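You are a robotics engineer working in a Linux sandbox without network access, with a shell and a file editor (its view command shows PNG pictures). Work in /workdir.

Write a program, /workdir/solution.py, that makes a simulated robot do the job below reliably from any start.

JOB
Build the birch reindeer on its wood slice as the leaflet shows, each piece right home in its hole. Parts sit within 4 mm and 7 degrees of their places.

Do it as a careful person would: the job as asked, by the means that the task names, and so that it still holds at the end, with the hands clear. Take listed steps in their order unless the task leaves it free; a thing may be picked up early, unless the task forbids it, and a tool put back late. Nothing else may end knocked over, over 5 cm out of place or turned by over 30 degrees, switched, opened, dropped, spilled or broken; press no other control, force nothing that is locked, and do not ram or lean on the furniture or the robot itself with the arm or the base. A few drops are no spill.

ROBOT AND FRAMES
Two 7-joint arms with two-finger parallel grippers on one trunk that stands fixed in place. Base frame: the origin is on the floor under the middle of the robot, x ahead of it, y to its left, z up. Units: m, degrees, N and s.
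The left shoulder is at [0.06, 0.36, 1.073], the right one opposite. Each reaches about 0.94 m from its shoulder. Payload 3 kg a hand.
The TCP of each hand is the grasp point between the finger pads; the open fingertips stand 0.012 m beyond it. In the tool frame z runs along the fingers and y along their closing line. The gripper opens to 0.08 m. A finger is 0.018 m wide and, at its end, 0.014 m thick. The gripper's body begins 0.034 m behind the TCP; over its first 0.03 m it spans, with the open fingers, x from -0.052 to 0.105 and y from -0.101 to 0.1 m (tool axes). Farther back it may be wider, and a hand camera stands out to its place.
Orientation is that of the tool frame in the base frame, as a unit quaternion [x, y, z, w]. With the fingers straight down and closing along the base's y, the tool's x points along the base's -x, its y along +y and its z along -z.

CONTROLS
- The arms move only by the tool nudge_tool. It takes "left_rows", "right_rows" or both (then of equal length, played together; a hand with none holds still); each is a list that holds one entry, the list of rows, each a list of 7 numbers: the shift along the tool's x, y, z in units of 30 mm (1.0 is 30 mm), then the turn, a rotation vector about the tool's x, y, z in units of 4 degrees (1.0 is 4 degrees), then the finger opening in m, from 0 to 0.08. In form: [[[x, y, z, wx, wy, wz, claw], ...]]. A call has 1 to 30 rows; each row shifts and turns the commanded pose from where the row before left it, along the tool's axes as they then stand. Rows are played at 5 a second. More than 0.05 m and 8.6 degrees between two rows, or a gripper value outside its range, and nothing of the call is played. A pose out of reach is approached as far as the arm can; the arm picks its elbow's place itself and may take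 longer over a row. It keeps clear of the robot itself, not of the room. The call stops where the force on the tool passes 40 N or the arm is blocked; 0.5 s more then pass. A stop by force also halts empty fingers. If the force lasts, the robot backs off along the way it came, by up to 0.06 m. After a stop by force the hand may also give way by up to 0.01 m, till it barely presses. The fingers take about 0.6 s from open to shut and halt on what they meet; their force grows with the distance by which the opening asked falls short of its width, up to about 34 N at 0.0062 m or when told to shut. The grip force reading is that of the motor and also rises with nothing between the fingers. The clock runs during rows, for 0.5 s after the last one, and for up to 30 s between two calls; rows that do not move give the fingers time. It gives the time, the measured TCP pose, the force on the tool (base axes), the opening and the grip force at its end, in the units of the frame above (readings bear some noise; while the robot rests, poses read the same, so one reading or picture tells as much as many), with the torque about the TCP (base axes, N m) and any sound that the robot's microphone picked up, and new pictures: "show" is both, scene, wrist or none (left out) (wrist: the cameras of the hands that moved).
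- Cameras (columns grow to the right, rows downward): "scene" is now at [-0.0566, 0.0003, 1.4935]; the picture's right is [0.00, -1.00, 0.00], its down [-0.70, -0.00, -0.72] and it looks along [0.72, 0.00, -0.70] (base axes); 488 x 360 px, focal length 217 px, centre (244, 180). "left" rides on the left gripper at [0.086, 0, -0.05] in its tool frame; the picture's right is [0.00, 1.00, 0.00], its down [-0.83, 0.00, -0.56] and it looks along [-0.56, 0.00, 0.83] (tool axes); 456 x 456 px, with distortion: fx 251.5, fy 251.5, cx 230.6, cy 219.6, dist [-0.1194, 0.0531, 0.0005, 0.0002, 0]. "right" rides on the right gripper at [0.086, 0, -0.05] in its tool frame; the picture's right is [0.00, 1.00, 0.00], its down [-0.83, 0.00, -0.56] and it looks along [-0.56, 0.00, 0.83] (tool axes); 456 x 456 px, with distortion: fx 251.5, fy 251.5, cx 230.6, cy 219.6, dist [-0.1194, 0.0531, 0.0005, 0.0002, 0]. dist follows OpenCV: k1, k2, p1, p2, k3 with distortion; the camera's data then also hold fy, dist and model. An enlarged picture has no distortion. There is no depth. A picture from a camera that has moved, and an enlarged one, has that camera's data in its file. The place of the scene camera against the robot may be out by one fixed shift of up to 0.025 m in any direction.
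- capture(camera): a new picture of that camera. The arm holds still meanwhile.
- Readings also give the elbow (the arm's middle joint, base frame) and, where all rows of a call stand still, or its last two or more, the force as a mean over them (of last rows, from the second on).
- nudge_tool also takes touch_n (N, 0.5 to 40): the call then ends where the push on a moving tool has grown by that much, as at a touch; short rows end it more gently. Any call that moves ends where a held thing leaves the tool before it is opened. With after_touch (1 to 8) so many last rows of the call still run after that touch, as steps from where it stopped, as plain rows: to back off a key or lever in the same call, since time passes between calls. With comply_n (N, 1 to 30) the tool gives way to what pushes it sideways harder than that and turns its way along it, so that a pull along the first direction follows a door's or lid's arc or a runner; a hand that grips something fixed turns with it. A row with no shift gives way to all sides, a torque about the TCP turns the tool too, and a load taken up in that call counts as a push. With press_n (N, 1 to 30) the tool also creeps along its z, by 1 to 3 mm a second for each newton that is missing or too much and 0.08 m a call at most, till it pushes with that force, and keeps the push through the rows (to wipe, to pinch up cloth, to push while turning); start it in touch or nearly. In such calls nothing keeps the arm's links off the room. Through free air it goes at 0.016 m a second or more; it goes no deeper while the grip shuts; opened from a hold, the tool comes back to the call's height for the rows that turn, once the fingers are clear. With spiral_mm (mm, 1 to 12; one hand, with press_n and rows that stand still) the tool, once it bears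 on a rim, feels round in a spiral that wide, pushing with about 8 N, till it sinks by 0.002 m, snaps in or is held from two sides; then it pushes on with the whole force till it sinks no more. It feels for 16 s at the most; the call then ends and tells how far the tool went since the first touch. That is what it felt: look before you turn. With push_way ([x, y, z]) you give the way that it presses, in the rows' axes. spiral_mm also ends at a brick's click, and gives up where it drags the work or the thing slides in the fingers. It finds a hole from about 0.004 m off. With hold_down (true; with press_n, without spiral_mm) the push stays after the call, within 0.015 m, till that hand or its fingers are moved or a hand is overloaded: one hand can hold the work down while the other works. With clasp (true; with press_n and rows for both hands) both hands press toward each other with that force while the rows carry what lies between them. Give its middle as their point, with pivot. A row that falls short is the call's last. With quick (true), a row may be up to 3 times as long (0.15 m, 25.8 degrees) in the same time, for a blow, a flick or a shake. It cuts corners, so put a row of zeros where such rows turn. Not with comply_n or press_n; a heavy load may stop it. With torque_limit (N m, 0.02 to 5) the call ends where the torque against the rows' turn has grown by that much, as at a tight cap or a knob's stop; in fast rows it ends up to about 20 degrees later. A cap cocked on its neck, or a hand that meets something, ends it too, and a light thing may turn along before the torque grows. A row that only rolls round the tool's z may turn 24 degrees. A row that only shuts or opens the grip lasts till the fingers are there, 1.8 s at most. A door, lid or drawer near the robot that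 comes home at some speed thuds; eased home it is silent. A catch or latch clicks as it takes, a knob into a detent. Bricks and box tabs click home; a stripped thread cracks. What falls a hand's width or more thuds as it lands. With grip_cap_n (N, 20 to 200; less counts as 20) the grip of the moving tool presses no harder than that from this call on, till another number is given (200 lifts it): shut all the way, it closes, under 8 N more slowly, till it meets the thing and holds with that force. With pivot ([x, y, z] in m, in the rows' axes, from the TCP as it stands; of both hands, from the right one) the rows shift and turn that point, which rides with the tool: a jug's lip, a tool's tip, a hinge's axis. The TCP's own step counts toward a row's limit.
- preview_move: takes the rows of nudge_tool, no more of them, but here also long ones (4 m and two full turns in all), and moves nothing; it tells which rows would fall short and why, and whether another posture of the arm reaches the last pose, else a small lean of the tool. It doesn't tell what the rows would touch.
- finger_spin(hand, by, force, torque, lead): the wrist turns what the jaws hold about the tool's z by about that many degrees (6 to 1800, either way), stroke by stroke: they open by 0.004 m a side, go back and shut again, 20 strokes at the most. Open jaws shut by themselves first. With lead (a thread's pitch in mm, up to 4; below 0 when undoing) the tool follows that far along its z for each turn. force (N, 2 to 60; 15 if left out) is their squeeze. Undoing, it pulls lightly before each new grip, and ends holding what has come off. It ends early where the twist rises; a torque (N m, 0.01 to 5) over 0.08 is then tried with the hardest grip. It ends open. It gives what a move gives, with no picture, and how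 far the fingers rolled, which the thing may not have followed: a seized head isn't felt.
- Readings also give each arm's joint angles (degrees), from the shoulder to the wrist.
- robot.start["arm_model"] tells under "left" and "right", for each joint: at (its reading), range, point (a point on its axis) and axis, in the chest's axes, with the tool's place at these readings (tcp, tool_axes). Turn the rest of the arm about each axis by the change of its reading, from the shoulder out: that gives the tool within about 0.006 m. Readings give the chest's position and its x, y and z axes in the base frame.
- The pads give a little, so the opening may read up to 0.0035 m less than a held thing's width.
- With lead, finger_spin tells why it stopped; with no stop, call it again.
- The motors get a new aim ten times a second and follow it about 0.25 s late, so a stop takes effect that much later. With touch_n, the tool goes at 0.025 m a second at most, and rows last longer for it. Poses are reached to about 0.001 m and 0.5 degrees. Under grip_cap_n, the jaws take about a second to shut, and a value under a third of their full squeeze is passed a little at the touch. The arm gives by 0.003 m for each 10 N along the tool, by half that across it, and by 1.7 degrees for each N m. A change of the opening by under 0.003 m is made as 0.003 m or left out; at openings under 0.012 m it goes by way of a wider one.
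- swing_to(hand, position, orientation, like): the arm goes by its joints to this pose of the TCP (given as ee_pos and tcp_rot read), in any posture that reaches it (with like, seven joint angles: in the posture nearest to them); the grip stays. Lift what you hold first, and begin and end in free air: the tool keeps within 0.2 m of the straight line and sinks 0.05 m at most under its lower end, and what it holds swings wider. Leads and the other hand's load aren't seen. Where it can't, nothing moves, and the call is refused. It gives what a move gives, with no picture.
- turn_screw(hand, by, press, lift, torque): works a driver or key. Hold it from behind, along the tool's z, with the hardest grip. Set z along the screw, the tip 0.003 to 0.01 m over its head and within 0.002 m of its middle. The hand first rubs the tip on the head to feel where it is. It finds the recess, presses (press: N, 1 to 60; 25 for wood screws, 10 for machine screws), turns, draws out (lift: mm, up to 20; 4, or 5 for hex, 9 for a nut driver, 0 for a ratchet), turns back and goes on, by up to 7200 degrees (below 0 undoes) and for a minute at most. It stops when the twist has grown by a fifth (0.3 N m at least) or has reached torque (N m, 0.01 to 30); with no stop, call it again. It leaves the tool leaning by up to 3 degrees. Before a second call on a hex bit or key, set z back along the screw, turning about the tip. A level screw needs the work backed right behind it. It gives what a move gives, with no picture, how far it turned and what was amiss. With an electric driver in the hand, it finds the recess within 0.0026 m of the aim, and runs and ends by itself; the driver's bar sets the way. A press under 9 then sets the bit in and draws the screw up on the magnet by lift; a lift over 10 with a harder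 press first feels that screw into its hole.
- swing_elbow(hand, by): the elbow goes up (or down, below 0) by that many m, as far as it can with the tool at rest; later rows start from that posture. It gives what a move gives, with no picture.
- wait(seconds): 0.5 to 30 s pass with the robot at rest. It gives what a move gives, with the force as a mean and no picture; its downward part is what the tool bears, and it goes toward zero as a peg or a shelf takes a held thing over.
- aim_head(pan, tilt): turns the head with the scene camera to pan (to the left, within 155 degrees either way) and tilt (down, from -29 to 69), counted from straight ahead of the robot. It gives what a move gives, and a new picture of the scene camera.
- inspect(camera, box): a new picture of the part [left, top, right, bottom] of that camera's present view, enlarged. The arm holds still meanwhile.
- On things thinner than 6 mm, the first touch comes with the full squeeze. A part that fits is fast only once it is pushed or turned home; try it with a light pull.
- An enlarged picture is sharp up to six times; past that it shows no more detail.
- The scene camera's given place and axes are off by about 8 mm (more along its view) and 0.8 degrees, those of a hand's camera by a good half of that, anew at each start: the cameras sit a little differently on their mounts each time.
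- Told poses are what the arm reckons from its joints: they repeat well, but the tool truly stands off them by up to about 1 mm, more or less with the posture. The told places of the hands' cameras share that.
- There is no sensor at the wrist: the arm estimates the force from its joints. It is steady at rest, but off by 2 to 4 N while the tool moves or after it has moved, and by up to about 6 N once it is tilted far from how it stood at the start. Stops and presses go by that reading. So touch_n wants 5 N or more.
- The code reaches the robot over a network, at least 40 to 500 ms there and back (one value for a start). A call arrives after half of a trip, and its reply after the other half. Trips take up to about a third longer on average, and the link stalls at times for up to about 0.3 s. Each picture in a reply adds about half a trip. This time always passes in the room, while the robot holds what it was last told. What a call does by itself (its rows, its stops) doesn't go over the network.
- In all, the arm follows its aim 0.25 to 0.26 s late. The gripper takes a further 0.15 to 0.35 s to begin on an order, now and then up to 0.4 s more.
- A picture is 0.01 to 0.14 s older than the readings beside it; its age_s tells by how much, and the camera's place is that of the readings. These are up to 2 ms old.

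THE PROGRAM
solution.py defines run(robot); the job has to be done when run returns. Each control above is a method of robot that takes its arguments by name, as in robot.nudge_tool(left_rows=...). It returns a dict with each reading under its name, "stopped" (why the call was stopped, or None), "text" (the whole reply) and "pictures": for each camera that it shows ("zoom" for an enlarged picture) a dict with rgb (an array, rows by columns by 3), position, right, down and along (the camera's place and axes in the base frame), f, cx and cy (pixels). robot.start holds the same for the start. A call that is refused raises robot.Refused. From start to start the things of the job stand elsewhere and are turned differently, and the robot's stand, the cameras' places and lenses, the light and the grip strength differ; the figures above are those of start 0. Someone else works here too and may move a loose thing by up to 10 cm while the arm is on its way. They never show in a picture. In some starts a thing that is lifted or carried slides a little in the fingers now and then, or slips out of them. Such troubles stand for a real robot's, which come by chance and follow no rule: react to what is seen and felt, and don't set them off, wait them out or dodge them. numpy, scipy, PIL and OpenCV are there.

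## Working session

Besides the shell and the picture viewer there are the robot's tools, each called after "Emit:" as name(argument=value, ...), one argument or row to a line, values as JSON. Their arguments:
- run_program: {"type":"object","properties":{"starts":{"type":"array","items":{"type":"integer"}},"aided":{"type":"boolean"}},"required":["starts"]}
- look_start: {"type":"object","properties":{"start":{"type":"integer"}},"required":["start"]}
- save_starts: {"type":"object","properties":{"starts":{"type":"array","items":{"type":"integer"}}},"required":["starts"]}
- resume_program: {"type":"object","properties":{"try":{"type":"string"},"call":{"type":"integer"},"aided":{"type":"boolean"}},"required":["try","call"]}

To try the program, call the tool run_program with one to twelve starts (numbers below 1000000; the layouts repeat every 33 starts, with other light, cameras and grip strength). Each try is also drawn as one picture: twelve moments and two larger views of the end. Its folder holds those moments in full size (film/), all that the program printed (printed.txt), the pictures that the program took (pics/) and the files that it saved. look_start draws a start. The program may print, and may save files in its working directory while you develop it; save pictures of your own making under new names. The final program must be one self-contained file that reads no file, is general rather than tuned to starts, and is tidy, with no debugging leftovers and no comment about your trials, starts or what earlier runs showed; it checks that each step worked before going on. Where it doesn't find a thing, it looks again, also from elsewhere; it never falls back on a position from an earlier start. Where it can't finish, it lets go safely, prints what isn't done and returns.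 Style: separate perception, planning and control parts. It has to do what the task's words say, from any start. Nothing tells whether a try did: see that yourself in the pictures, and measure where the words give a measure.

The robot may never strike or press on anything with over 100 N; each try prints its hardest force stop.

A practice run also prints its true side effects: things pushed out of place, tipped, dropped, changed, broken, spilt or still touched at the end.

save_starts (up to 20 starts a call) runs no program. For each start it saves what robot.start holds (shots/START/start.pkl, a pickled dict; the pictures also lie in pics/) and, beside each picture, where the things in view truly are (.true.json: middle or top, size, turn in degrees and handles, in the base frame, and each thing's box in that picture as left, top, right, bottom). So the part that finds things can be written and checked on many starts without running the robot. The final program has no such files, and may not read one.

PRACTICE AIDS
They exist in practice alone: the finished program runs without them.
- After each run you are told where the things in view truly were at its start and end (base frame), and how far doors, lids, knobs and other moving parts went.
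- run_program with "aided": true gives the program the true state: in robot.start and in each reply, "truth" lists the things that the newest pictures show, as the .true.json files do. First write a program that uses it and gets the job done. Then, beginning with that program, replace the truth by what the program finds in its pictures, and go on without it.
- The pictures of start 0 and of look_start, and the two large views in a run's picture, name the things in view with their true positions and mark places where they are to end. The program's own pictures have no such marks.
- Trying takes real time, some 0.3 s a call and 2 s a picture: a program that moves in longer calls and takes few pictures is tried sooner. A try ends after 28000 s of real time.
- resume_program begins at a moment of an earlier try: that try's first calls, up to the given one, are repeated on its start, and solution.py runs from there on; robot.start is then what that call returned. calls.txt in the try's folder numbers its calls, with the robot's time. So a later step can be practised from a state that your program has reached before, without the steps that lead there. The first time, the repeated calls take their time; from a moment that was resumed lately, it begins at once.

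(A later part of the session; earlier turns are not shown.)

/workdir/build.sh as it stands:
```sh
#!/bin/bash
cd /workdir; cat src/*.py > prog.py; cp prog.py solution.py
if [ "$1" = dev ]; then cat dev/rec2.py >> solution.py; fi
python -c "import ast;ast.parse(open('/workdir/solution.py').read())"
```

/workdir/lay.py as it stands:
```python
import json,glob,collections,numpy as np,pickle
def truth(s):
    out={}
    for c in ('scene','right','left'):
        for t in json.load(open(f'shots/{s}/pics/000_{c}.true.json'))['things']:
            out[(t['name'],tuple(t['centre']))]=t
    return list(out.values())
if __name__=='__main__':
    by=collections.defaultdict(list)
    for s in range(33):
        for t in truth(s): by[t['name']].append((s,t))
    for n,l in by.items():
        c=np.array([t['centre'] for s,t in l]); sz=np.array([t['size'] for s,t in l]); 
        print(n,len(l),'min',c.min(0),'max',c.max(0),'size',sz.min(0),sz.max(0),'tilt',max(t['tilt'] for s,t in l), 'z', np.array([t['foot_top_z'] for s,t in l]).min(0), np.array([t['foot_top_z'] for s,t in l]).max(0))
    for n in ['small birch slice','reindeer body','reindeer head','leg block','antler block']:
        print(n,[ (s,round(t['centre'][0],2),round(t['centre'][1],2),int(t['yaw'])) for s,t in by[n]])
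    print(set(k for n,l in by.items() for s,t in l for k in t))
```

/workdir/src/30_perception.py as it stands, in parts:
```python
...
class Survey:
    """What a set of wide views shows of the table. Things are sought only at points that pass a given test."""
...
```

```bash
cd /workdir && sed -n 1,300p src/60_job*
```

```text
# ======================================================================================
# The job
# ======================================================================================

GATE = 2 * MM               # how far before its hole a part is lined up
LEAST_SUPPORT = 0.42        # below this a sighting is not believed
GROPING = [(0, 0), (0, 0), (0, 1.2), (0, -1.2), (1.2, 0), (-1.2, 0)]       # the aim in mm after so many misses


class Builder:
    """Carries out the leaflet's steps, checks each, and starts over from what it sees when one goes wrong."""

    def __init__(self, robot):
        self.rig = Rig(robot)
        self.world = World(*self.rig.hands)
        self.prepared = self.approved = False

    @property
    def open_seats(self):
        return [seat for seat in SEATS if seat not in self.world.built]

    @property
    def holder(self):
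        return next((hand for hand in self.world.hands if hand.load), None)

    def work(self):
        setbacks = collections.Counter()
        while not self.approved and sum(setbacks.values()) < 36 and max(setbacks.values(), default=0) < 12:
            try:
                if not self.prepared:
                    self.prepare()
                elif setbacks:
                    self.take_stock(setbacks[len(self.world.built)])
                if not (self.world.built or self.holder):
                    self.lay_out()
                while self.open_seats:
                    self.add(self.open_seats[0])
                self.approve()
            except Trouble as trouble:
                print(f"Setback: {trouble}.")
                setbacks[len(self.world.built)] += 1

    def wind_up(self):
        """Lets go safely, draws the hands back and tells how things stand."""
        for hand in sorted(self.world.hands, key=lambda h: bool(h.load)):
            try:
                if hand.load:
                    self.put_down(hand)
                self.park(hand)
            except Trouble as trouble:
                print(f"Not done: clearing the {hand.name} hand, as {trouble}.")
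        if self.approved:
            print("The reindeer is built, and every piece was seen in its place.")
        else:
            print("Not done:", ", ".join(seat.kind.name for seat in self.open_seats) or "the final check")

    # ---------- moving about ----------

    def travel(self, hand, goal, floor=0.11):
        """Goes to a goal, and higher up if the robot refuses the way."""
        for rise in (0, 0.08):
            with contextlib.suppress(Refusal):
                return self.rig.follow(hand, self.clear_way(hand, goal, floor + rise))
        return self.rig.follow(hand, self.clear_way(hand, goal, 0.3))

    def clear_way(self, hand, goal, floor):
        """A route to a goal. The other hand makes way if it has to and is empty."""
        world, other = self.world, self.world.other(hand)
        try:
            return plan_route(world, hand, goal, floor)
        except NoRoute:
            if other.load or is_parked(world, other):
                raise
        self.rig.follow(other, plan_route(world, other, parking(world, other), floor))
        return plan_route(world, hand, goal, floor)

    def visit(self, hand, goals, floor=0.11):
        """Goes to those of the goals in turn to which there is a free way, and yields at each."""
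        for goal in goals:
            with contextlib.suppress(NoRoute):
                self.travel(hand, goal, floor)
                yield hand

    def go_to_any(self, hand, goals):
        """Goes to the first of the goals to which there is a free way, and tells whether there was one."""
        return next(self.visit(hand, goals), None) is not None

    @contextlib.contextmanager
    def trying(self, tool):
        """Notes a tool pose as one to be avoided, if what is done with it goes wrong."""
        try:
            yield
        except Trouble:
            self.world.shunned.append(tool)
            raise

    def park(self, hand, floor=0.11):
        if not hand.load:
            if not is_parked(self.world, hand):
                self.travel(hand, parking(self.world, hand), floor)
            self.rig.set_fingers(hand, FULLY_OPEN)

    def take(self, hand, tool, grip):
        """Comes in along the fingers and shuts them on a part; backs out again if that does not feel right."""
        before = tool @ shift(z=-APPROACH)
        self.rig.glide(hand, before, 8 * MM)
        try:
            if self.rig.home_in(hand, tool, tool[:3, 3], tool[:3, 2], (8 * MM, 3 * MM), touch_n=12) > 2.2 * MM:
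                raise Trouble(f"something keeps the {hand.name} hand from its goal")
            self.rig.set_fingers(hand, 0.0)
            if not max(0.0 if grip.rough else grip.width - 5 * MM, 2 * MM) < hand.opening < grip.width + 2 * MM:
                raise Trouble(f"the fingers shut to {hand.opening / MM:.1f} mm, not to {grip.width / MM:.0f} mm")
        except Trouble:
            self.rig.set_fingers(hand, grip.opening)
            self.rig.glide(hand, before, 8 * MM)
            raise

    def let_go(self, hand, opening):
        hand.load = None
        self.rig.set_fingers(hand, opening)
        if hand.opening < opening - 3 * MM:
            self.rig.play(hand, [self.rig.aim[hand]], rest=4)
        self.rig.glide(hand, self.rig.aim[hand] @ shift(z=-APPROACH), 8 * MM, rest=3)

    # ---------- finding things ----------

    def prepare(self):
        """Finds the slice, tunes both cameras on it, and finds all else."""
        world = self.world
        views = self.look_over_table()
        survey = world.survey([view for _, view in views])
        found = survey.find({SLICE: 1})
        if not found:
            raise Trouble("the wood slice is not to be seen")
        world.slice, world.clutter = found[0], survey.clutter(found)
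        poses = [self.tune_camera(hand) for hand in world.hands]
        world.slice.pose = twisted(poses[0], difference(*poses) / 2)
        world.table = world.slice.position[2] - SLICE.rests[0][2, 3]
        self.find_parts([replace(view, mount=hand.mount) for hand, view in views])
        footprints = np.concatenate([t.points[:, :2] for t in world.things() if t.kind is not ANTLER])
        world.extent = np.array([footprints.min(0), footprints.max(0)])
        self.prepared = True

    def look_over_table(self):
        views, floor = [], TALLEST + 0.02
        for hand in self.world.hands:
            self.park(self.world.other(hand), floor)
            self.rig.set_fingers(hand, FULLY_OPEN)
            for _ in self.visit(hand, survey_stations(self.world, hand), floor):
                views.append((hand, self.rig.wide_picture(hand)))
        return views

    def tune_camera(self, hand):
        """Learns how a camera sits on its hand from views of the slice, and gives the slice's pose."""
        world = self.world
        self.park(world.other(hand))
        tools = varied(plan_outlooks(world, hand, world.slice.position, (0.18, 0.24), 45 * MM, 6), 6)
        views = [self.rig.close_up(hand, world.slice.points, 15 * MM) for _ in self.visit(hand, tools)]
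        pose = world.slice.pose
        for leeway in (UNTUNED_LEEWAY, ARMS_LEEWAY):
            sightings = {view: measure([EdgeFinder(view, [])], SLICE, pose, leeway) for view in views}
            sightings = {view: sighting for view, sighting in sightings.items() if sighting.support > LEAST_SUPPORT}
            if len(sightings) < 4:
                raise Trouble(f"the {hand.name} camera shows the slice too seldom")
            mount, pose, misfit = calibrate(list(sightings), list(sightings.values()))
            views = [replace(view, mount=mount) for view in views]
        if misfit > 0.8 * MM:
            raise Trouble(f"the {hand.name} camera's views of the slice disagree by {misfit / MM:.1f} mm")
        hand.mount = mount
        return pose

    def find_parts(self, views):
        world, survey = self.world, self.world.survey(views)
        wanted = {kind: kind.count - sum(t.kind is kind for t in world.reindeer) for kind in KINDS}
        world.loose = survey.find(wanted, world.reindeer, world.refuted)
        world.clutter = survey.clutter(world.things())
        if not len(world.foreign) and len(world.loose) == sum(wanted.values()):
            world.foreign = world.clutter

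    def take_stock(self, failures):
        """After a setback: finds out anew where the reindeer is, what is on it, and where the loose parts are."""
        world = self.world
        if self.holder:
            with contextlib.suppress(NoRoute):
                self.park(world.other(self.holder))
            if failures < 3:
                self.back_away(self.holder)
                self.mend(self.find_reindeer(world.other(self.holder)), 6)
                return
            self.put_down(self.holder)
        views = [view for _, view in self.look_over_table()]
        faults = self.find_reindeer(world.hands[failures % 2], views)
        self.find_parts(views)
        self.mend(faults, 6)

    def back_away(self, hand):
        """Takes a loaded hand up and towards its shoulder, out of the other camera's way."""
        inward = unit((hand.arm.shoulder - self.world.slice.position) * (1, 1, 0))
        spot = self.world.slice.position + 0.16 * inward + 0.2 * Z
        self.go_to_any(hand, [frame(attitude[:3, :3], spot) for attitude in (hand.tool, DOWN)])

    def find_reindeer(self, hand, wide_views=()):
        world = self.world
        self.park(world.other(hand))
        self.rig.set_fingers(hand, FULLY_OPEN)
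        if not wide_views:
            tools = varied(plan_outlooks(world, hand, world.slice.position, (0.4,), 80 * MM, lowest=50), 3)
            wide_views = [self.rig.wide_picture(hand) for _ in self.visit(hand, tools, 0.2)]
        for found in world.survey(wide_views).find({SLICE: 1}):
            offset = (found.position - world.slice.position) * (1, 1, 0)
            if np.linalg.norm(offset) > 8 * MM:
                world.move_together(world.reindeer, moved(world.slice.pose, offset))
        return self.review(hand)

    def review(self, hand):
        """Looks at the reindeer from two sides and brings the list of its parts up to date. Gives their faults."""
        world, views, faults = self.world, self.look_at_reindeer(hand), {}
        for seat in self.open_seats:
            seen = self.sight(seat, world.settled_in(seat), views)
            if seen.samples < 40 or seen.support < 0.55:
                break
            world.built[seat] = Thing(seat.kind, seen.pose)
            print(f"The {seat.kind.name} is in its hole after all.")
        hidden_neck = any(seat.kind is HEAD for seat in world.built)
        for seat in [seat for seat in SEATS if seat in world.built and not (seat.kind is NECK and hidden_neck)]:
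            faults[seat] = self.check(seat, views) if world.bears(seat) else None
            if faults[seat] is None:
                print(f"The {seat.kind.name} is no longer in its place.")
                del world.built[seat], faults[seat]
        return faults

    def look_at_reindeer(self, hand):
        """Finds where the reindeer stands as a whole, and gives views of it that agree with that."""
        world, views = self.world, []
        for _ in self.visit(hand, plan_review(world, hand)):
            firm = [t for t in world.reindeer if t.kind in (SLICE, LEG, BODY)]
            shown = world.reindeer + [world.place_of(seat) for seat in self.open_seats[:1]]
            view = self.rig.close_up(hand, np.concatenate([t.points for t in shown]), 20 * MM)
            finder = EdgeFinder(view, world.blockers(firm) + (self.holder.held.solids if self.holder else []))
            base = joined(firm)
            seen = (measure([finder], base.kind, base.pose, GUIDE_LEEWAY) if views
                    else measure_turned([finder], base.kind, base.pose, GUIDE_LEEWAY, base.pose))
            if seen.support > 0.35:
                if not views:
                    world.move_together(world.reindeer, seen.pose)
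                views.append(replace(view, tool=world.slice.pose @ inverse(seen.pose) @ view.tool))
        if not views:
            raise Trouble("the slice and what stands on it are not to be seen where they were")
        return views

    def sight(self, seat, part, views):
        """Measures a part that is thought to be in its seat. The head may have turned on its neck."""
        if seat.kind is HEAD:
            finders = [EdgeFinder(view, self.world.blockers(self.world.riding_on(part))) for view in views]
            return measure_turned(finders, HEAD, part.pose, WOBBLE_LEEWAY.about(part.pose), frame(None, part.tip))
        finders = [EdgeFinder(view, self.world.blockers([part])) for view in views]
        return measure(finders, seat.kind, part.pose, SEATED_LEEWAY.about(part.pose))

    def check(self, seat, views):
        """How far a part stands out of its hole and is turned in it; None if it is not there."""
        world = self.world
        part, place = world.built[seat], world.place_of(seat)
        seen = self.sight(seat, part, views)
        if seen.samples < 25:
            return 0.0, 0.0
        if seen.support < 0.3:
            return None
        world.move_together(world.riding_on(part) if seat.kind is HEAD else [part], seen.pose)
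        return (part.tip - place.tip) @ place.pose[:3, 2], heading(part.pose[:3, 0] @ place.pose[:3, :3]) * (not seat.kind.spins)

    def look_closely(self, hand, part):
        return self.rig.close_up(hand, part.points, (20 if part.kind in PINS else 14) * MM)

    def examine(self, hand, part, tool):
        """Measures a loose part from one side and from the tool pose at which the hand then waits."""
        views = [self.look_closely(hand, part)] if self.go_to_any(hand, plan_side_looks(self.world, hand, tool)) else []
        self.travel(hand, tool)
        self.verify(part, views + [self.look_closely(hand, part)])

    def study(self, part):
        """Measures a loose part from wherever it can be seen."""
        hand, tools = plan_study(self.world, part)
        self.park(self.world.other(hand))
        self.rig.set_fingers(hand, FULLY_OPEN)
        views = [self.look_closely(hand, part) for _ in self.visit(hand, tools)]
        if views:
            self.verify(part, views)

    def verify(self, part, views):
        """Corrects the pose of a loose part by close views of it. It has to be there still in the last."""
        world, kind = self.world, part.kind
        finders = [EdgeFinder(view, world.blockers([part])) for view in views]
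        seen = measure_loose(finders, part, world.table)
        if seen.support < LEAST_SUPPORT:
            world.refuted.append(part)
        latest = fit(finders[-1:], kind, seen.pose, seen.pose, STILL_LEEWAY)
        if seen.support < LEAST_SUPPORT or (latest.samples > 15 and latest.support < 0.35):
            raise Trouble(f"the {kind.name} is not where it was")
```

```bash
cd /workdir && sed -n 301,579p src/60_job*
```

```text
        part.pose = kind.tidied(seen.pose)

    # ---------- one step of the leaflet ----------

    def lay_out(self):
        """Decides which way the reindeer faces, and moves out what it would hem in."""
        world = self.world
        world.slice.pose, hemmed_in = plan_facing(world)
        for part, _ in itertools.product(hemmed_in, range(5)):
            if part in world.loose and np.isfinite((transfer := plan_rescue(world, part)).cost):
                self.fetch(part, transfer)

    def add(self, seat):
        if self.holder and self.holder.load.kind is not seat.kind:
            self.put_down(self.holder)
        for _ in range(6):
            if not self.holder:
                part, transfer = plan_fetch(self.world, seat)
                if part and not np.isfinite(transfer.cost):
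                    self.study(part)
                    part, transfer = plan_fetch(self.world, seat)
                if not np.isfinite(transfer.cost):
                    raise Trouble(f"no way was found to bring the {seat.kind.name} to its place" if part
                                  else f"no {seat.kind.name} is to be seen")
                self.fetch(part, transfer)
        if not self.holder:
            raise Trouble(f"the {seat.kind.name} could not be taken up")
        self.put_in(self.holder, seat)
        print(f"The {seat.kind.name} is in.")

    def fetch(self, part, transfer):
        """Takes up a part. Ends with empty hands if it lies otherwise than thought, or has to be moved first."""
        world, rig = self.world, self.rig
        hand, planned = transfer.hand, part.pose
        self.park(world.other(hand))
        rig.set_fingers(hand, transfer.grip.opening)
        with self.trying(transfer.tool):
            self.examine(hand, part, transfer.tool @ shift(z=-APPROACH))
            tool = part.kind.aligned(part.pose, planned) @ inverse(planned) @ transfer.tool
            if gap(tool, transfer.tool)[0] > 6 * MM or gap(tool, transfer.tool)[1] > 6:
                return
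            if transfer.push is not None:
                self.push_along(hand, part, tool, transfer.push)
                return
            self.take(hand, tool, transfer.grip)
        world.loose.remove(part)
        hand.load, hand.origin = centred(part.at(inverse(hand.tool)), transfer.grip), part
        rig.push(hand, 30 * MM * Z, 6 * MM)
        for grip in transfer.passes:
            self.pass_on(self.holder, grip)
        if transfer.stopover is not None:
            self.put_down(hand, transfer.stopover)

    def push_along(self, hand, part, tool, offset):
        """Sets the fingers behind a part and slides it over the table."""
        try:
            self.rig.home_in(hand, tool, tool[:3, 3], tool[:3, 2], (8 * MM,), touch_n=12)
            self.rig.glide(hand, moved(self.rig.aim[hand], offset + PUSH_GAP * unit(offset)), 4 * MM, touch_n=15)
            part.pose = moved(part.pose, offset)
        finally:
            self.rig.push(hand, -PUSH_GAP * unit(offset), 4 * MM)
            self.let_go(hand, self.rig.claw[hand])

    def put_down(self, hand, pose=None):
        """Sets what a hand holds on the table, or back into its block."""
        world, rig = self.world, self.rig
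        part = Thing(hand.load.kind, plan_put_down(world, hand) if pose is None else pose)
        stand, = plan_stands(space_of(world, hand), hand, part, [hand.grip])
        if stand.tool is None:
            raise Trouble(f"the {part.kind.name} cannot be put down as it is held")
        part, drop = hand.load.at(stand.tool), (19 if part.kind in (LEG, ANTLER) and abs(part.pose[2, 2]) > 0.9 else 3) * MM
        self.travel(hand, moved(stand.tool, (drop + 20 * MM) * Z))
        with contextlib.suppress(Trouble):
            self.look_at_load(hand)
        self.park(world.other(hand))
        rig.home_in(hand, moved(part.pose @ inverse(hand.load.pose), drop * Z), part.tip + drop * Z, -Z, (6 * MM, 3 * MM))
        with contextlib.suppress(Trouble):
            rig.glide(hand, moved(rig.aim[hand], -drop * Z), 1.3 * MM, touch_n=8)
        world.loose.append(part)
        self.let_go(hand, hand.grip.opening if hand.load else FULLY_OPEN)

    def pass_on(self, giver, grip):
        """Has the other hand take a part over by a given grip."""
        world, taker = self.world, self.world.other(giver)
        self.park(taker)
        self.travel(giver, plan_meeting(world, giver, grip))
        self.look_at_load(giver)
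        self.rig.set_fingers(taker, grip.opening)
        self.travel(taker, giver.held.pose @ grip.pose @ shift(z=-APPROACH))
        finder = EdgeFinder(self.rig.close_up(taker, giver.held.points, 10 * MM), world.blockers())
        seen = measure([finder], giver.load.kind, giver.held.pose, PASSING_LEEWAY.about(giver.tool))
        if seen.support < 0.35:
            raise Trouble(f"the {taker.name} camera does not show the {giver.load.kind.name} in the other hand")
        self.take(taker, seen.pose @ grip.pose, grip)
        taker.load, taker.origin = centred(Thing(giver.load.kind, inverse(taker.tool) @ seen.pose), grip), giver.origin
        self.let_go(giver, giver.grip.opening)
        self.park(giver)

    def side_views(self, holder, points, count, guides=()):
        """So many pictures by the other hand of these points of a load, each from where it adds most."""
        witness, views = self.world.other(holder), []
        self.rig.set_fingers(witness, FULLY_OPEN)
        while len(views) < count and self.go_to_any(witness, plan_witness(self.world, holder, guides, views)[:12]):
            views.append(self.rig.close_up(witness, points, 8 * MM))
        return views

    def joint_views(self, hand, points, error):
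        """Pictures of these points by a hand, and by the other hand if the error of its arm is known."""
        views = [self.rig.close_up(hand, points, 8 * MM)]
        return views + ([] if error is None else [self.rig.close_up(self.world.other(hand), points, 8 * MM).shifted(error)])

    def look_at_load(self, hand):
        self.weigh_up(hand, self.side_views(hand, hand.held.points, 1) + [self.rig.close_up(hand, hand.held.points, 8 * MM)])

    def weigh_up(self, hand, views):
        """Measures how a part sits in the fingers. It takes a view from the side to tell that it has slid."""
        finders, kind = [EdgeFinder(view, self.world.blockers()) for view in views], hand.load.kind
        seen = measure(finders, kind, hand.held.pose, hand.load_leeway)
        if seen.support < (0.6 if len(views) > 1 else 0.35):
            swung = (hand.tool @ turn(Y, angle) @ hand.load.pose for angle in (0, 15, -15, 30, -30, 45, -45))
            slid = max((measure(finders, kind, pose, SLID_LEEWAY.about(hand.tool)) for pose in swung), key=lambda s: s.evidence)
            seen = slid if slid.support > seen.support + 0.08 and slid.evidence > seen.evidence else seen
        if seen.support < 0.35:
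            raise Trouble(f"the pictures do not show how the {kind.name} sits in the fingers")
        hand.load = Thing(kind, inverse(hand.tool) @ seen.pose)

    def find_guides(self, hand, seat, views):
        """Measures the built parts that show where a seat is. Gives them as one thing, its leeway and what may hide it."""
        world, guides = self.world, self.world.guides(seat)
        guide, blockers = joined(guides), world.blockers(guides) + hand.held.solids
        leeway = WOBBLE_LEEWAY.about(guide.pose) if seat.parent is HEAD else GUIDE_LEEWAY
        seen = measure([EdgeFinder(view, blockers) for view in views], guide.kind, guide.pose, leeway)
        if seen.support < LEAST_SUPPORT:
            raise Trouble(f"the {guide.kind.name} is not where it was")
        world.move_together(world.riding_on(guides[0]), seen.pose)
        return Thing(guide.kind, seen.pose), leeway, blockers

    def line_up(self, hand, seat):
        """Measures a seat and the part for it in the same pictures, from three sides for a snug fit. Gives the
        error of the other arm where that has come to stand, if the pictures tell it."""
        world, site = self.world, self.world.site(seat, hand)
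        others = self.side_views(hand, site, 1 + seat.snug, world.guides(seat))
        own, errors = self.rig.close_up(hand, site, 8 * MM), {}
        guide, leeway, blockers = self.find_guides(hand, seat, [own])
        mouth = world.place_of(seat).mouth
        for view in others:
            also = measure([EdgeFinder(view, blockers)], guide.kind, guide.pose, replace(leeway, shifts=ARMS_LEEWAY.shifts))
            if also.support > LEAST_SUPPORT:
                errors[view] = mouth - apply(also.pose @ inverse(guide.pose), mouth)
        self.weigh_up(hand, [own] + [view.shifted(error) for view, error in errors.items()])
        if not errors:
            return None
        subjects = (guide, leeway, blockers), (hand.held, hand.load_leeway, world.blockers())
        (guide_pose, load_pose), errors = fit_together(own, errors, subjects)
        world.move_together(world.riding_on(world.guides(seat)[0]), guide_pose)
        hand.load.pose = inverse(hand.tool) @ load_pose
        return errors.get(others[-1])

    def put_in(self, hand, seat):
        """Brings a held part before its hole, lines it up by sight, slides it home and lets go."""
        world, misses = self.world, 0
        for _ in range(len(GROPING)):
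            place = world.place_of(seat)
            stand, = plan_stands(Space(world), hand, place, [hand.grip], True)
            if not np.isfinite(stand.cost):
                raise Trouble(f"the {seat.kind.name} cannot be put in as it is held")
            turned = frame((inverse(place.pose) @ stand.tool @ hand.load.pose)[:3, :3])
            self.park(world.other(hand))
            with self.trying(stand.tool):
                self.travel(hand, plan_peek(world, hand, seat, moved(stand.tool, (seat.kind.entry + GATE) * place.pose[:3, 2])))
            error = self.line_up(hand, seat)
            home = world.place_of(seat).pose @ at_mm(*GROPING[misses]) @ turned @ inverse(hand.load.pose)
            if gap(home, stand.tool)[0] < 7 * MM and gap(home, stand.tool)[1] < 5:
                if self.slide_in(hand, seat, home, error):
                    break
                misses += 1
        else:
            raise Trouble(f"the {seat.kind.name} does not go into its hole")
        world.built[seat] = part = world.settled_in(seat)
        self.let_go(hand, hand.grip.opening)
        fault = self.check(seat, self.joint_views(hand, part.points, error))
        if fault is None:
            del world.built[seat]
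            raise Trouble(f"the {seat.kind.name} is not in its hole")
        self.mend({seat: fault}, 6)

    def slide_in(self, hand, seat, home, error):
        """Slides a part into its hole in short stages; backs out and gives False if it does not enter."""
        rig, place = self.rig, self.world.place_of(seat)
        out, entry = place.pose[:3, 2], seat.kind.entry
        gate = moved(home, (entry + GATE) * out)
        over = moved(gate, max(8 * MM, (hand.tool[:3, 3] - gate[:3, 3]) @ out) * out)
        rig.play(hand, line(rig.aim[hand], over, 8 * MM, 2.0))
        for _ in range(3 if seat.snug else 1):
            if rig.home_in(hand, gate, place.mouth, -out, np.array((7, 4.5, 3, 1.5) if seat.snug else (5, 2)) * MM) < 0.65 * MM:
                break
        aim, depth = rig.aim[hand], -GATE
        stages = np.linspace(4.5 * MM, entry - SHORT_OF_HOME * out[2], int(entry / (6 * MM)) + 1)
        try:
            for count, stage in enumerate(stages):
                rig.glide(hand, moved(aim, -(GATE + stage) * out), 1.3 * MM)
                if seat.snug and count < 2:
                    depth = 0.0
                    if not self.has_entered(hand, seat, error, stage / 2):
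                        break
                depth = entry - (hand.tool[:3, 3] - home[:3, 3]) @ out
                if stage - depth > 2 * MM:
                    break
        except Trouble:
            if not hand.load:
                raise
        if depth < 5 * MM:
            rig.glide(hand, over, 2.5 * MM)
            return False
        rig.push(hand, max(0.0, (hand.tool[:3, 3] - rig.aim[hand][:3, 3]) @ out - 0.5 * MM) * out, 2 * MM)
        return True

    def has_entered(self, hand, seat, error, depth):
        """Whether pictures show the part's plug so deep in the hole, rather than pushing the work away or giving way."""
        views = self.joint_views(hand, self.world.site(seat, hand), error)
        self.find_guides(hand, seat, views)
        self.weigh_up(hand, views)
        place = self.world.place_of(seat)
        offset = (hand.held.tip - place.mouth) @ place.pose[:3, :3]
        return np.hypot(offset[0], offset[1]) < 1 * MM + depth / 2 and offset[2] < -depth

    def mend(self, faults, twist_allowed):
        """Corrects the first part that is not right home or not straight, and gives its seat if there is one."""
        for seat, (proud, twist) in faults.items():
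            if proud > 2.5 * MM or (seat.kind is HEAD and abs(twist) > twist_allowed):
                self.correct(seat, proud, twist)
                return seat
        return None

    def correct(self, seat, proud, twist):
        """Takes hold of a part in its hole, if a free hand can reach it, to turn it straight and push it home."""
        world, part = self.world, self.world.built[seat]
        space, grips = Space(world, [part]), usable_grips(seat.kind)
        _, hand, grip, tool = min(((stand.cost + grip.cost, hand, grip, stand.tool) for hand in world.hands if not hand.load
                                   for grip, stand in zip(grips, plan_stands(space, hand, part, grips))), key=lambda o: o[0])
        if tool is None:
            return
        self.park(world.other(hand))
        self.rig.set_fingers(hand, grip.opening)
        self.travel(hand, tool @ shift(z=-APPROACH))
        finder = EdgeFinder(self.rig.close_up(hand, part.points, 10 * MM), world.blockers([part]))
        seen = Thing(seat.kind, measure([finder], seat.kind, part.pose, ARMS_LEEWAY).pose)
        self.take(hand, seen.pose @ inverse(part.pose) @ tool, grip)
        axis = frame(seen.pose[:3, :3], seen.tip)
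        change = axis @ shift(z=-max(0.0, proud - SHORT_OF_HOME)) @ turn(Z, -twist) @ inverse(axis)
        try:
            self.rig.play(hand, line(self.rig.aim[hand], change @ self.rig.aim[hand], 0.7 * MM, 0.7), rest=2)
            world.move_together(world.riding_on(part), change @ part.pose)
        finally:
            self.let_go(hand, grip.opening)

    def approve(self):
        """Looks the finished reindeer over, and mends what is not right home or not straight."""
        world = self.world
        for attempt in range(4):
            hand = sorted(world.hands, key=lambda h: np.linalg.norm(h.arm.shoulder - world.slice.position))[attempt % 2]
            self.park(world.other(hand))
            self.rig.set_fingers(hand, FULLY_OPEN)
            faults = self.review(hand)
            if self.open_seats:
                raise Trouble("a part has come off again")
            wrong = self.mend(faults, 2)
            if not wrong:
                self.approved = True
                return
        raise Trouble(f"the {wrong.kind.name} does not stay right in its place")


def run(robot):
    builder = Builder(robot)
    try:
        builder.work()
    finally:
        builder.wind_up()
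```

```bash
cd /workdir && cat dev/surveys.py dev/tsv.py dev/state.py dev/rec2.py dev/drop.py dev/mockall.sh; ls runs | tail -20; ls dev/sv | head -60
```

```text
"""Recorded surveys: cache(), and get(name) -> (builder, views, recorded things)."""
import sys,glob,os,pickle; sys.path.insert(0,'/workdir/dev'); sys.path.insert(0,'/workdir')
from load import *
import state, solution as S
from solution import *
from builtins import print
def cache(run):
    d=glob.glob(f'/workdir/runs/{run}*')[0]; C=load(run); M,W=pickle.load(open(d+'/meas.pkl','rb')); St=pickle.load(open(d+'/states.pkl','rb')); last=None
    for i,w in enumerate(W):
        k=next((k for k,s in enumerate(St) if s['t']>=w['t']-1e-6 and s['slice']),None)
        if k is None: continue
        key=(len(St[k]['built']),); 
        if i>2 and key==last: continue
        last=key; V=[]
        for j in range(St[k]['call'],0,-1):
            n,kw,r=C[j]
            if n=='inspect' and kw['box'][2]-kw['box'][0]==342 and kw['box'][1]==0:
                T=tool_at(C,j,kw['camera']); eye=(T@CAMERA_MOUNT)[:3,3]
                if abs(eye[2]-1.13)<0.012 and min(abs(eye[0]-0.6),abs(eye[0]-0.8))<0.02:
                    if any(np.linalg.norm(v['T'][:3,3]-T[:3,3])<0.02 for v in V): break
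                    z=r['pictures']['zoom']; o='left' if kw['camera']=='right' else 'right'
                    V.append(dict(rgb=z['rgb'],f=z['f'],c=np.array([z['cx'],z['cy']])-.5,T=T,h=kw['camera'],O=tool_at(C,j,o),j=j))
        if V: pickle.dump((run,k,i,V[::-1],w['things']),open(f'/workdir/dev/sv/{run}_{i}.pkl','wb'))
def get(name):
    run,k,i,V,things=pickle.load(open(f'/workdir/dev/sv/{name}.pkl','rb')); b=state.builder(run,k); w=b.world
    if i==0 and not w.built: w.foreign=np.zeros((0,3)); w.extent=np.array(WORKSPACE).T
    views=[]
    for v in V:
        h=w.left if v['h']=='left' else w.right; h.opening=w.other(h).opening=0.08
        views.append(View(v['rgb'].astype('f4'),v['f'],v['c'],v['T'],h.mount,h.solids(v['T'])[:-1]+w.other(h).solids(v['O'])))
    return b,views,things
def names(): return sorted(os.path.basename(f)[:-4] for f in glob.glob('/workdir/dev/sv/*.pkl'))
if __name__=='__main__':
    os.makedirs('/workdir/dev/sv',exist_ok=True)
    for run in sys.argv[1:]:
        try: cache(run)
        except Exception as e: print(run,repr(e))
    print(names())
"""tsv.py [names]: runs find_parts on recorded surveys; prints differences from the record and antler candidates."""
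import sys,time; sys.path.insert(0,'/workdir/dev')
from surveys import *
cands=[]
_c=Survey.candidates
def c(s,t,*a):
    r=_c(s,t,*a); cands.extend(r); return r
Survey.candidates=c
V='-v' in sys.argv
for name in [n for n in names() if any(a in n for a in sys.argv[1:] if a!='-v') or len(sys.argv)<=1+V]:
    b,views,things=get(name); w=b.world; cands.clear(); t0=time.time(); b.find_parts(views)
    old=[(n,p) for n,p in things][len(w.reindeer):]; new=[(t.kind.name,t.pose) for t in w.loose]
    same=lambda a,b: a[0]==b[0] and np.linalg.norm(a[1][:3,3]-b[1][:3,3])<0.008
    f=lambda a: f"{a[0]}{(a[1][:3,3]*1e3).round().astype(int)}"+('' if a[1][2,2]>.99 else '!')
    miss=[k.name for k in KINDS if sum(t.kind is k for t in w.things())<k.count]
    print(name,len(views),f'{time.time()-t0:.0f}s','LOST',[f(a) for a in old if not any(same(a,x) for x in new)],'NEW',[f(a) for a in new if not any(same(a,x) for x in old)],'MISSING',miss)
    if V:
        for kinds in ((ANTLER,),(ANTLER_BLOCK,)):
            out=[]
            for s,p,t in sorted([x for x in cands if x[2].kind in kinds],key=lambda x:-x[0]):
                if all(np.linalg.norm(p[:3,3]-q[:3,3])>0.025 for _,q in out): out.append((s,p))
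            print('     ',' '.join(f"{s:.2f}{(p[:3,3]*1e3).round().astype(int)}"+('' if p[2,2]>.9 else '!') for s,p in out[:5 if ANTLER in kinds else 2]))
"""state.py run S: builds solution.py so that it resumes from that snapshot; builder(run,S) restores it offline."""
import sys,glob,pickle,base64,zlib,os; sys.path.insert(0,'.'); sys.path.insert(0,'dev')
import numpy as np
def state(run,k):
    d=glob.glob(f'runs/{run}*')[0]; st=pickle.load(open(d+'/calls.pkl','rb'))[0][2]
    for o in sorted(glob.glob('runs/*_'+d.split('_')[-1]+'/states.pkl')):
        if 'left' not in st['pictures'] or 'right' not in st['pictures']: st=pickle.load(open(o.replace('states','calls'),'rb'))[0][2]
    st={**st,'pictures':{c:dict(f=p['f'],cx=p['cx'],cy=p['cy'],rgb=range(456)) for c,p in st['pictures'].items()}} if st['pictures'] else st
    return st,pickle.load(open(d+'/states.pkl','rb'))[k]
def builder(run,k):
    import solution as S
    st,s=state(run,k)
    class R: start=st; Refused=Exception
    S.RESUME=None; S.REC=S.Rec.__new__(S.Rec); S.REC.t=0; S.REC.calls=[]; b=S.Builder(R); S.restore(b,s); return b
if __name__=='__main__':
    st,s=state(sys.argv[1],int(sys.argv[2])); os.system('./build.sh dev')
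    open('solution.py','a').write(f"import base64,zlib\nRESUME = pickle.loads(zlib.decompress(base64.b64decode({base64.b64encode(zlib.compress(pickle.dumps((st,s))))!r})))\n"+''.join(open(f).read() for f in sys.argv[3:]))
    print('resume at call',s['call'],s['why'])


# ---- development only ----
import pickle, time, traceback, sys
np.set_printoptions(precision=2, suppress=True, linewidth=200)
class Rec:
    def __init__(s, robot):
        s._r = robot; s.start = robot.start; s.Refused = robot.Refused; s.calls = [('start', {}, s._slim(robot.start))]; s.t = 0; s.pics = 0; s.truth = []
    def _slim(s, r):
        o = {k: v for k, v in r.items() if k not in ('pictures',)}
        o['pictures'] = {c: {**{k: v for k, v in p.items() if k != 'rgb'}, 'png': cv2.imencode('.jpg', p['rgb'][..., ::-1], [cv2.IMWRITE_JPEG_QUALITY, 97, cv2.IMWRITE_JPEG_SAMPLING_FACTOR, cv2.IMWRITE_JPEG_SAMPLING_FACTOR_444])[1]} for c, p in (r.get('pictures') or {}).items()}
        return o
    def __getattr__(s, n):
        f = getattr(s._r, n)
        def g(**kw):
            r = f(**kw); s.calls.append((n, kw, s._slim(r))); s.t = r.get('t', s.t); s.pics += n == 'inspect'
            if r.get('truth'): s.truth = r['truth']
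            extra = [l for l in r['text'].split('\n') if any(w in l for w in ('stopped', 'sound', 'heard', 'reach', 'thud', 'click', 'block', 'clear of'))]
            if extra: log('   !!', len(s.calls) - 1, [l[:200] for l in extra])
            return r
        return g
REC = None; LOG = []; MEAS = []
def log(*a): LOG.append(f'{REC.t:6.1f} ' + ' '.join(str(x) for x in a))
_print = print
def print(*a): log('>>', *a); _print(f'[{REC.t:.0f}]', *a)
def _wrap(owner, name, fmt):
    f = owner[name] if isinstance(owner, dict) else getattr(owner, name)
    def g(*a, **k):
        t0 = time.process_time(); r = f(*a, **k); m = fmt(r, *a, **k)
        if m: log(name, m, f'({time.process_time() - t0:.1f}s)' if time.process_time() - t0 > 1.5 else '')
        return r
    owner.__setitem__(name, g) if isinstance(owner, dict) else setattr(owner, name, g)
def _lw(l): return next((n[:-7] for n, v in globals().items() if n.endswith('_LEEWAY') and v.shifts == l.shifts and v.turns == l.turns), '?')
QUIET = [0]
def _m(r, finders, kind, guess, leeway):
    if sys._getframe(2).f_code.co_name in ('measure_turned', '<listcomp>') and sys._getframe(2).f_locals.get('seen') is not None and r.support < sys._getframe(2).f_locals['seen'].support + 0.05 and 'axis' in sys._getframe(2).f_locals: return
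    d = np.r_[(r.pose[:3, 3] - guess[:3, 3]) @ leeway.axes / MM, np.degrees(Rotation.from_matrix(r.pose[:3, :3] @ guess[:3, :3].T).as_rotvec()) @ leeway.axes]
    MEAS.append(dict(t=REC.t, name=kind.name, lw=_lw(leeway), guess=guess, pose=r.pose, support=r.support, axes=leeway.axes, kind=kind.name if kind in KINDS else [kind.solids, kind.edges, kind.rounded] and None,
                     views=[dict(pic=f.view.pic if hasattr(f.view, 'pic') else PICS.get(id(f.view.image)), tool=f.view.tool, mount=f.view.mount, dots=f.view.project(f.visible_edge(kind, r.pose)[:, 0])[0].astype('f4'),
                                 blockers=[(b.low, b.high, b.pose, b.round_axes, b.radius) for b in f.blockers] if kind in KINDS else None) for f in finders]))
    return f'#{len(MEAS) - 1} {kind.name} {_lw(leeway)} x{len(finders)} sup {r.support:.2f} n{r.samples} d {d[:3].round(1)} {d[3:].round(1)}'
PICS = {}; KEEP = []
def _p(r, *a): PICS[id(r.image)] = len(REC.calls) - 1
G = globals()
_wrap(G, 'measure', _m); _wrap(Rig, 'picture', _p)
_wrap(G, 'calibrate', lambda r, *a: f'{(difference(CAMERA_MOUNT, r[0]) * np.r_[[1e3] * 3, [57.3] * 3])} slice {r[1][:3, 3] * 1e3} {heading(r[1][:3, 0]):.1f} rms {r[2] * 1e3:.2f}')
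def _tr(t): return 'NONE' if not np.isfinite(t.cost) else f"{t.hand.name} {t.cost:.1f} tilt {angle_between(t.tool[:3, 2], -Z):.0f} grip {t.grip.pose[:3, 3] * 1e3} " + 'P' * len(t.passes) + ('SR'[t.grip.rough] if t.stopover is not None else '') + ('' if t.push is None else f' push {t.push * 1e3}')
_wrap(G, 'plan_fetch', lambda r, w, seat: f'{seat.kind.name} {_tr(r[1])}')
_wrap(G, 'plan_facing', lambda r, w: f'{heading(r[0][:3, 0]):.0f} {[t.kind.name for t in r[1]]}')
_wrap(G, 'plan_rescue', lambda r, w, part: f'{part.kind.name} {_tr(r)}')
_wrap(Builder, 'line_up', lambda r, b, h, seat: ('NO WITNESS' if r is None else f'arm err {(r * 1e3).round(1)}') + f' tip {h.load.tip * 1e3} mouth {b.world.place_of(seat).mouth * 1e3}')
_wrap(Builder, 'side_views', lambda r, b, h, *a: f'eye-tip {[((v.eye - h.held.tip) * 1e3).round() for v in r]}')
_wrap(G, 'plan_peek', lambda r, w, h, seat, gate: f'{(r - gate)[:3, 3] * 1e3} tilt {angle_between(r[:3, 2], -Z):.0f}')
_wrap(G, 'plan_review', lambda r, w, h: f'{[((t @ CAMERA_MOUNT)[:3, 3] - w.slice.position).round(2) for t in r]}')
_wrap(Survey, 'find', lambda r, s, *a: ' '.join(f'{t.kind.name}{(t.position * 1e3).round().astype(int)}{heading(t.pose[:3, 0]):.0f}' + ('' if t.pose[2, 2] > 0.99 else '!') for t in r))
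GOAL = [None, None]
def _s(r, rig, hand, goal, point, *a, **k): GOAL[:] = goal, point; return f'miss {(apply(hand.tool @ inverse(goal), point) - point) * 1e3} {gap(goal, hand.tool)[1]:.2f}'
_wrap(Rig, 'home_in', _s)
def _g(r, rig, hand, goal, stride, *a, **k):
    if stride < 1.4 * MM: return f'at {((apply(hand.tool @ inverse(GOAL[0]), GOAL[1]) - GOAL[1]) * 1e3).round(1)} lag {((hand.tool - rig.aim[hand])[:3, 3] * 1e3).round(1)} F {REC.calls[-1][2][hand.name + "_ft_force"]} w {hand.opening * 1e3:.1f}'
_wrap(Rig, 'glide', _g)
_wrap(Builder, 'take', lambda r, b, hand, *a: f'width {hand.opening * 1e3:.1f}')
_wrap(Builder, 'check', lambda r, b, seat, v: f'{seat.kind.name} ' + ('GONE' if r is None else f'proud {r[0] * 1e3:.1f} twist {r[1]:.1f}'))
_wrap(Builder, 'slide_in', lambda r, *a: str(r))
_wrap(Builder, 'has_entered', lambda r, b, hand, seat, *a: f'{r} {(hand.held.tip - b.world.place_of(seat).mouth) @ b.world.place_of(seat).pose[:3, :3] * 1e3}')
WORLDS = []
def _w(r, b, *a):
    w = b.world; WORLDS.append(dict(t=REC.t, table=w.table, clutter=w.clutter.astype('f4'), things=[(t.kind.name, t.pose) for t in w.things()], mounts=[h.mount for h in w.hands]))
_wrap(Builder, 'find_parts', _w)
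STATES = []
def _t(t): return t and (t.kind.name, t.pose)
def snapshot(b, why):
    w = b.world
    STATES.append(dict(why=why, t=REC.t, call=len(REC.calls) - 1, table=w.table, extent=w.extent, slice=_t(w.slice), built={SEATS.index(s): _t(t) for s, t in w.built.items()}, loose=[_t(t) for t in w.loose], clutter=w.clutter, foreign=w.foreign, refuted=[_t(t) for t in w.refuted], shunned=list(w.shunned),
                       hands=[dict(tool=h.tool, joints=h.joints, opening=h.opening, mount=h.mount, load=_t(h.load), origin=_t(h.origin), aim=b.rig.aim[h], claw=b.rig.claw[h]) for h in w.hands]))
def restore(b, s):
    K = {k.name: k for k in KINDS}; T = lambda t: t and Thing(K[t[0]], t[1]); w = b.world
    w.table, w.slice, w.built, w.loose, w.clutter, w.foreign = s['table'], T(s['slice']), {SEATS[i]: T(t) for i, t in s['built'].items()}, [T(t) for t in s['loose']], s['clutter'], s['foreign']
    for h, d in zip(w.hands, s['hands']):
        h.tool, h.joints, h.opening, h.mount, h.load, h.origin, b.rig.aim[h], b.rig.claw[h] = d['tool'], d['joints'], d['opening'], d['mount'], T(d['load']), T(d['origin']), d['aim'], d['claw']
    f = np.concatenate([t.points[:, :2] for t in w.things()]); w.extent = s.get('extent', np.array([f.min(0), f.max(0)]))
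    b.prepared = True; w.refuted = [T(t) for t in s.get('refuted', [])]; w.shunned = s.get('shunned', [])
def _before(name):
    f = getattr(Builder, name)
    def g(b, *a):
        why = name + ''.join(' ' + x.kind.name for x in a if isinstance(x, Seat)); snapshot(b, why); log(f'-- S{len(STATES) - 1} call {len(REC.calls) - 1}', why); return f(b, *a)
    setattr(Builder, name, g)
for _n in ('add', 'lay_out', 'put_in', 'approve', 'take_stock', 'pass_on', 'put_down', 'correct'): _before(_n)
RESUME = None
_init = Builder.__init__
def _i(b, robot):
    if RESUME: robot.start = {**RESUME[0], **{k: v for k, v in robot.start.items() if k != 'pictures'}}
    _init(b, robot)
    if RESUME: restore(b, RESUME[1])
Builder.__init__ = _i
_run = run
def run(robot):
    global REC
    REC = Rec(robot); t0 = time.time()
    try: _run(REC)
    except Exception: print(traceback.format_exc()[-1500:])
    finally:
        _print(f'real {time.time() - t0:.0f}s cpu {time.process_time():.0f}s calls {len(REC.calls)} pics {REC.pics}')
        open('log.txt', 'w').write('\n'.join(LOG)); pickle.dump(REC.calls, open('calls.pkl', 'wb')); pickle.dump((MEAS, WORLDS), open('meas.pkl', 'wb')); pickle.dump(STATES, open('states.pkl', 'wb'))

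# ---- practice drops: the fingers open once per kind, while the hand rises after a pick ----
DROPS = {}
_follow = Rig.follow
def follow(rig, hand, route):
    if hand.load and DROPS.get(hand.load.kind.name, 0) > 0 and sys._getframe(2).f_code.co_name == 'put_in':
        DROPS[hand.load.kind.name] -= 1
        rng = np.random.default_rng(int(REC.t)); load, hand.load = hand.load, None
        rig.push(hand, rng.uniform(0.04, 0.09) * Z, 0.02)
        rig.claw[hand] = hand.opening + 0.008; rig.push(hand, 0.03 * Z + rng.normal(size=3) * (0.008, 0.008, 0), 0.008)
        hand.load = load; log('PRACTICE DROP', load.kind.name); rig.claw[hand] = 0.0; rig.play(hand, [rig.aim[hand]], rest=5)
        return
    _follow(rig, hand, route)
Rig.follow = follow
#!/bin/bash
cd /workdir; export OMP_NUM_THREADS=1; cp solution.py /tmp/mocksol.py; : > /tmp/all.txt
printf '%s\n' "$@" | xargs -P 2 -I{} sh -c 'python dev/mock.py {} >> /tmp/all.txt 2>&1'
grep -v -E "few samples|every piece|no route .* visit" /tmp/all.txt | cut -c1-110 | awk '/^==/{printf "%s%s ", $2, $4; next} !s[$2$3$4$5$6$7$8$9]++{print "\n" $0}'
024_start53
025_start82
025_start90
025_start94
025_start95
026_start94
027_start94
028_start70
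028_start75
028_start79
028_start82
028_start93
029_start93
030_start82
031_start101
031_start102
031_start105
031_start106
031_start107
031_start115
020_start53_0.pkl
020_start53_1.pkl
020_start53_2.pkl
020_start65_0.pkl
020_start65_1.pkl
020_start65_2.pkl
025_start82_0.pkl
025_start82_1.pkl
025_start82_2.pkl
025_start90_0.pkl
025_start94_0.pkl
025_start94_1.pkl
025_start94_2.pkl
025_start95_0.pkl
028_start70_0.pkl
028_start75_0.pkl
028_start75_1.pkl
028_start79_0.pkl
028_start82_0.pkl
028_start82_1.pkl
028_start82_2.pkl
028_start93_0.pkl
028_start93_1.pkl
028_start93_2.pkl
030_start82_0.pkl
030_start82_1.pkl
030_start82_2.pkl
031_start101_0.pkl
031_start101_1.pkl
031_start101_2.pkl
031_start102_0.pkl
031_start105_0.pkl
031_start106_0.pkl
031_start107_0.pkl
031_start107_1.pkl
031_start115_0.pkl
031_start115_1.pkl
031_start115_2.pkl
031_start115_3.pkl
```

```bash
cd /workdir && cat dev/mock.py && ./build.sh && time dev/mockall.sh 10 11 12 14
```

```text
"""Offline run of the whole program: ideal arms, perception replaced by the truth."""
import sys,time,pickle; sys.path.insert(0,'.'); sys.path.insert(0,'dev')
import numpy as np
import solution as S
from solution import *
from lay import truth
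NAMES={'small birch slice':SLICE,'thin birch leg':LEG,'reindeer body':BODY,'thick birch neck':NECK,'red collar ring':COLLAR,'reindeer head':HEAD,'brown antler':ANTLER,'red nose':NOSE,'white pompom tail':TAIL,'antler block':ANTLER_BLOCK,'leg block':LEG_BLOCK}
def true_things(tr):
    out=[]
    for t in tr:
        k=NAMES.get(t['name'])
        if k is None: continue
        P=shift(*t['centre'][:2],0.74)@turn(Z,t['yaw']+(0 if k is ANTLER else 180))@k.rests[0]
        if k is ANTLER: P=P@at_mm(-16.8)
        if not any(o.kind is k and np.linalg.norm(o.position-P[:3,3])<0.01 for o in out): out.append(Thing(k,P))
    return out
class Mock:
    class Refused(Exception): pass
    def __init__(s,n):
        s.start=pickle.load(open(f'shots/{n}/start.pkl','rb')); s.state={k:v for k,v in s.start.items() if k not in('pictures','truth')}; s.state.update(text='',stopped=None,t=0)
        s.things=true_things(truth(n)); chest=frame(np.array(s.start['chest axes']).T,s.start['chest position'])
        s.arm={h:Arm(s.start['arm_model'][h],chest) for h in('left','right')}; s.held={}
    def tool(s,h): return frame(Rotation.from_quat(s.state[h+'_tcp_rot']).as_matrix(),s.state[h+'_ee_pos'])
    def nudge_tool(s,**kw):
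        h='left' if 'left_rows' in kw else 'right'; T=s.tool(h); q=np.radians(s.state[h+'_joint angles']); s.state['text']=''
        for r in kw[h+'_rows'][0]:
            st=np.r_[np.array(r[:3])*0.03,np.radians(np.array(r[3:6])*4)]
            if np.linalg.norm(st[:3])>0.05 or np.degrees(np.linalg.norm(st[3:]))>8.6: raise s.Refused('row too long')
            T=twisted(T,st); s.state['t']+=0.2
        (q2,),(c,)=s.arm[h].solve([T],q)
        if not np.isfinite(c): (q2,),(c,)=s.arm[h].solve([T])
        if not np.isfinite(c): S.log('   !! mock: no IK at end of call',T[:3,3])
        s.state['t']+=0.7; s.state[h+'_joint angles']=np.degrees(q2); s.state[h+'_ee_pos']=T[:3,3]; s.state[h+'_tcp_rot']=Rotation.from_matrix(T[:3,:3]).as_quat()
        w=r[6]
        if w>0: s.held.pop(h,None); s.state[h+'_width']=w
        elif h not in s.held:
            t=min([t for t in s.things if t.kind.grips],key=lambda t:t.kind.distance(apply(inverse(t.pose),T[:3,3][None]+0.006*T[:3,2]))[0])
            g=min(usable_grips(t.kind),key=lambda g:min(gap(t.pose@y@g.pose,T)[0]*1e3+gap(t.pose@y@g.pose,T)[1] for y in t.kind.symmetries))
            s.held[h]=(t,inverse(T)@t.pose); s.state[h+'_width']=g.width-0.0015
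        if h in s.held: s.held[h][0].pose=T@s.held[h][1]
        return dict(s.state)
    def swing_to(s,hand,position,orientation,like):
        s.state.update({hand+'_ee_pos':position,hand+'_tcp_rot':orientation,hand+'_joint angles':like,'text':''}); s.state['t']+=2
        if hand in s.held: s.held[hand][0].pose=s.tool(hand)@s.held[hand][1]
        return dict(s.state)
    def inspect(s,camera,box):
        p=s.start['pictures'][camera]; z=456/(box[2]-box[0])
        return {**s.state,'pictures':{'zoom':dict(rgb=np.zeros((456,456,3),'u1'),f=p['f']*z,cx=(p['cx']-box[0])*z,cy=(p['cy']-box[1])*z)}}
def setup(M):
    def measure(finders,kind,guess,leeway):
        n=sum(len(f.visible_edge(kind,guess)) for f in finders)
        if n<25: S.log('   ?? few samples',kind.name,n)
        return Sighting(guess,0.9,n)
    S.measure=measure; S.fit=lambda f,k,p,g,l:measure(f,k,p,l)
    S.Survey.__init__=lambda s,v,t:None
    S.Survey.find=lambda s,wanted,known,foreign,refuted=():[Thing(t.kind,t.pose.copy()) for t in M.things if wanted.get(t.kind) and not any(k.kind is t.kind and np.linalg.norm(k.position-t.position)<0.005 for k in known)]
    far=max(t.points[:,0].max() for t in M.things); x=max(0.865,far+0.015)
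    S.Survey.clutter=lambda s,th:np.array([(x+0.52*max(0,z-0.02),y,0.74+z) for y in np.arange(-0.25,0.3,0.006) for z in np.arange(0.01,0.27,0.01)])
    S.calibrate=lambda v,s:(CAMERA_MOUNT,s[0].pose,0)
FAILS=[]
_travel=Builder.travel
def travel(b,hand,goal,floor=0.11):
    try: plan_route(b.world,hand,goal,floor)
    except NoRoute as e:
        S.snapshot(b,'fail'); FAILS.append((S.STATES[-1],hand.name,goal,floor,sys._getframe(1).f_code.co_name)); S.log('   ?? no route',hand.name,sys._getframe(1).f_code.co_name,len(FAILS)-1)
    _travel(b,hand,goal,floor)
Builder.travel=travel
def failed(n,k):
    M=Mock(n); S.REC=S.Rec(M); b=Builder(M); s,h,goal,floor,why=pickle.load(open(f'/tmp/mockfail{n}.pkl','rb'))[k]; S.restore(b,s); return b,getattr(b.world,h),goal,floor,why
if __name__=='__main__':
    for n in map(int,sys.argv[1:]):
        M=Mock(n); setup(M); S.LOG.clear(); S.REC=S.Rec(M); t0=time.time(); S._print=lambda *a:None
        try: S._run(S.REC)
        except Exception: S.print(traceback.format_exc()[-1200:])
        open(f'/tmp/mock{n}.txt','w').write('\n'.join(S.LOG)); pickle.dump(FAILS,open(f'/tmp/mockfail{n}.pkl','wb')); FAILS.clear(); S.STATES.clear(); S.KEEP.clear(); S.MEAS.clear()
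        sys.stdout.write(f'== {n}: sim {S.REC.t:.0f}s cpu {time.time()-t0:.0f}s calls {len(S.REC.calls)} pics {S.REC.pics}\n'+''.join(l+'\n' for l in S.LOG if ('>>' in l and 'is in.' not in l) or '!!' in l or '??' in l)); sys.stdout.flush()

Traceback (most recent call last):

  File "/workdir/dev/mock.py", line 72, in <module>

    M=Mock(n); setup(M); S.LOG.clear(); S.REC=S.Rec(M); t0=time.time(); S._print=lambda *a:None

                         ^^^^^

AttributeError: module 'solution' has no attribute 'LOG'. Did you mean: 'LEG'?
real	0m1.053s
user	0m1.762s
sys	0m0.158s
```

```bash
cd /workdir && python - <<'E'
s=open('dev/mock.py').read()
s=s.replace("S.Survey.__init__=lambda s,v,t:None","S.Survey.__init__=lambda s,v,t,w:None\n    S.fit_together=lambda own,errors,subjects:([t.pose for t,_,_ in subjects],errors)\n    S.pin_pose=lambda f,k,g:g")
s=s.replace("lambda s,wanted,known,foreign,refuted=():","lambda s,wanted,known=(),refuted=():")
open('dev/mock.py','w').write(s)
E
./build.sh dev && time dev/mockall.sh 10 11 12 14
```

```text
11:794s 10:797s 12:798s 
 768.0    ?? no route right park 1
14:796s 
real	1m58.643s
user	3m47.899s
sys	0m0.484s
```

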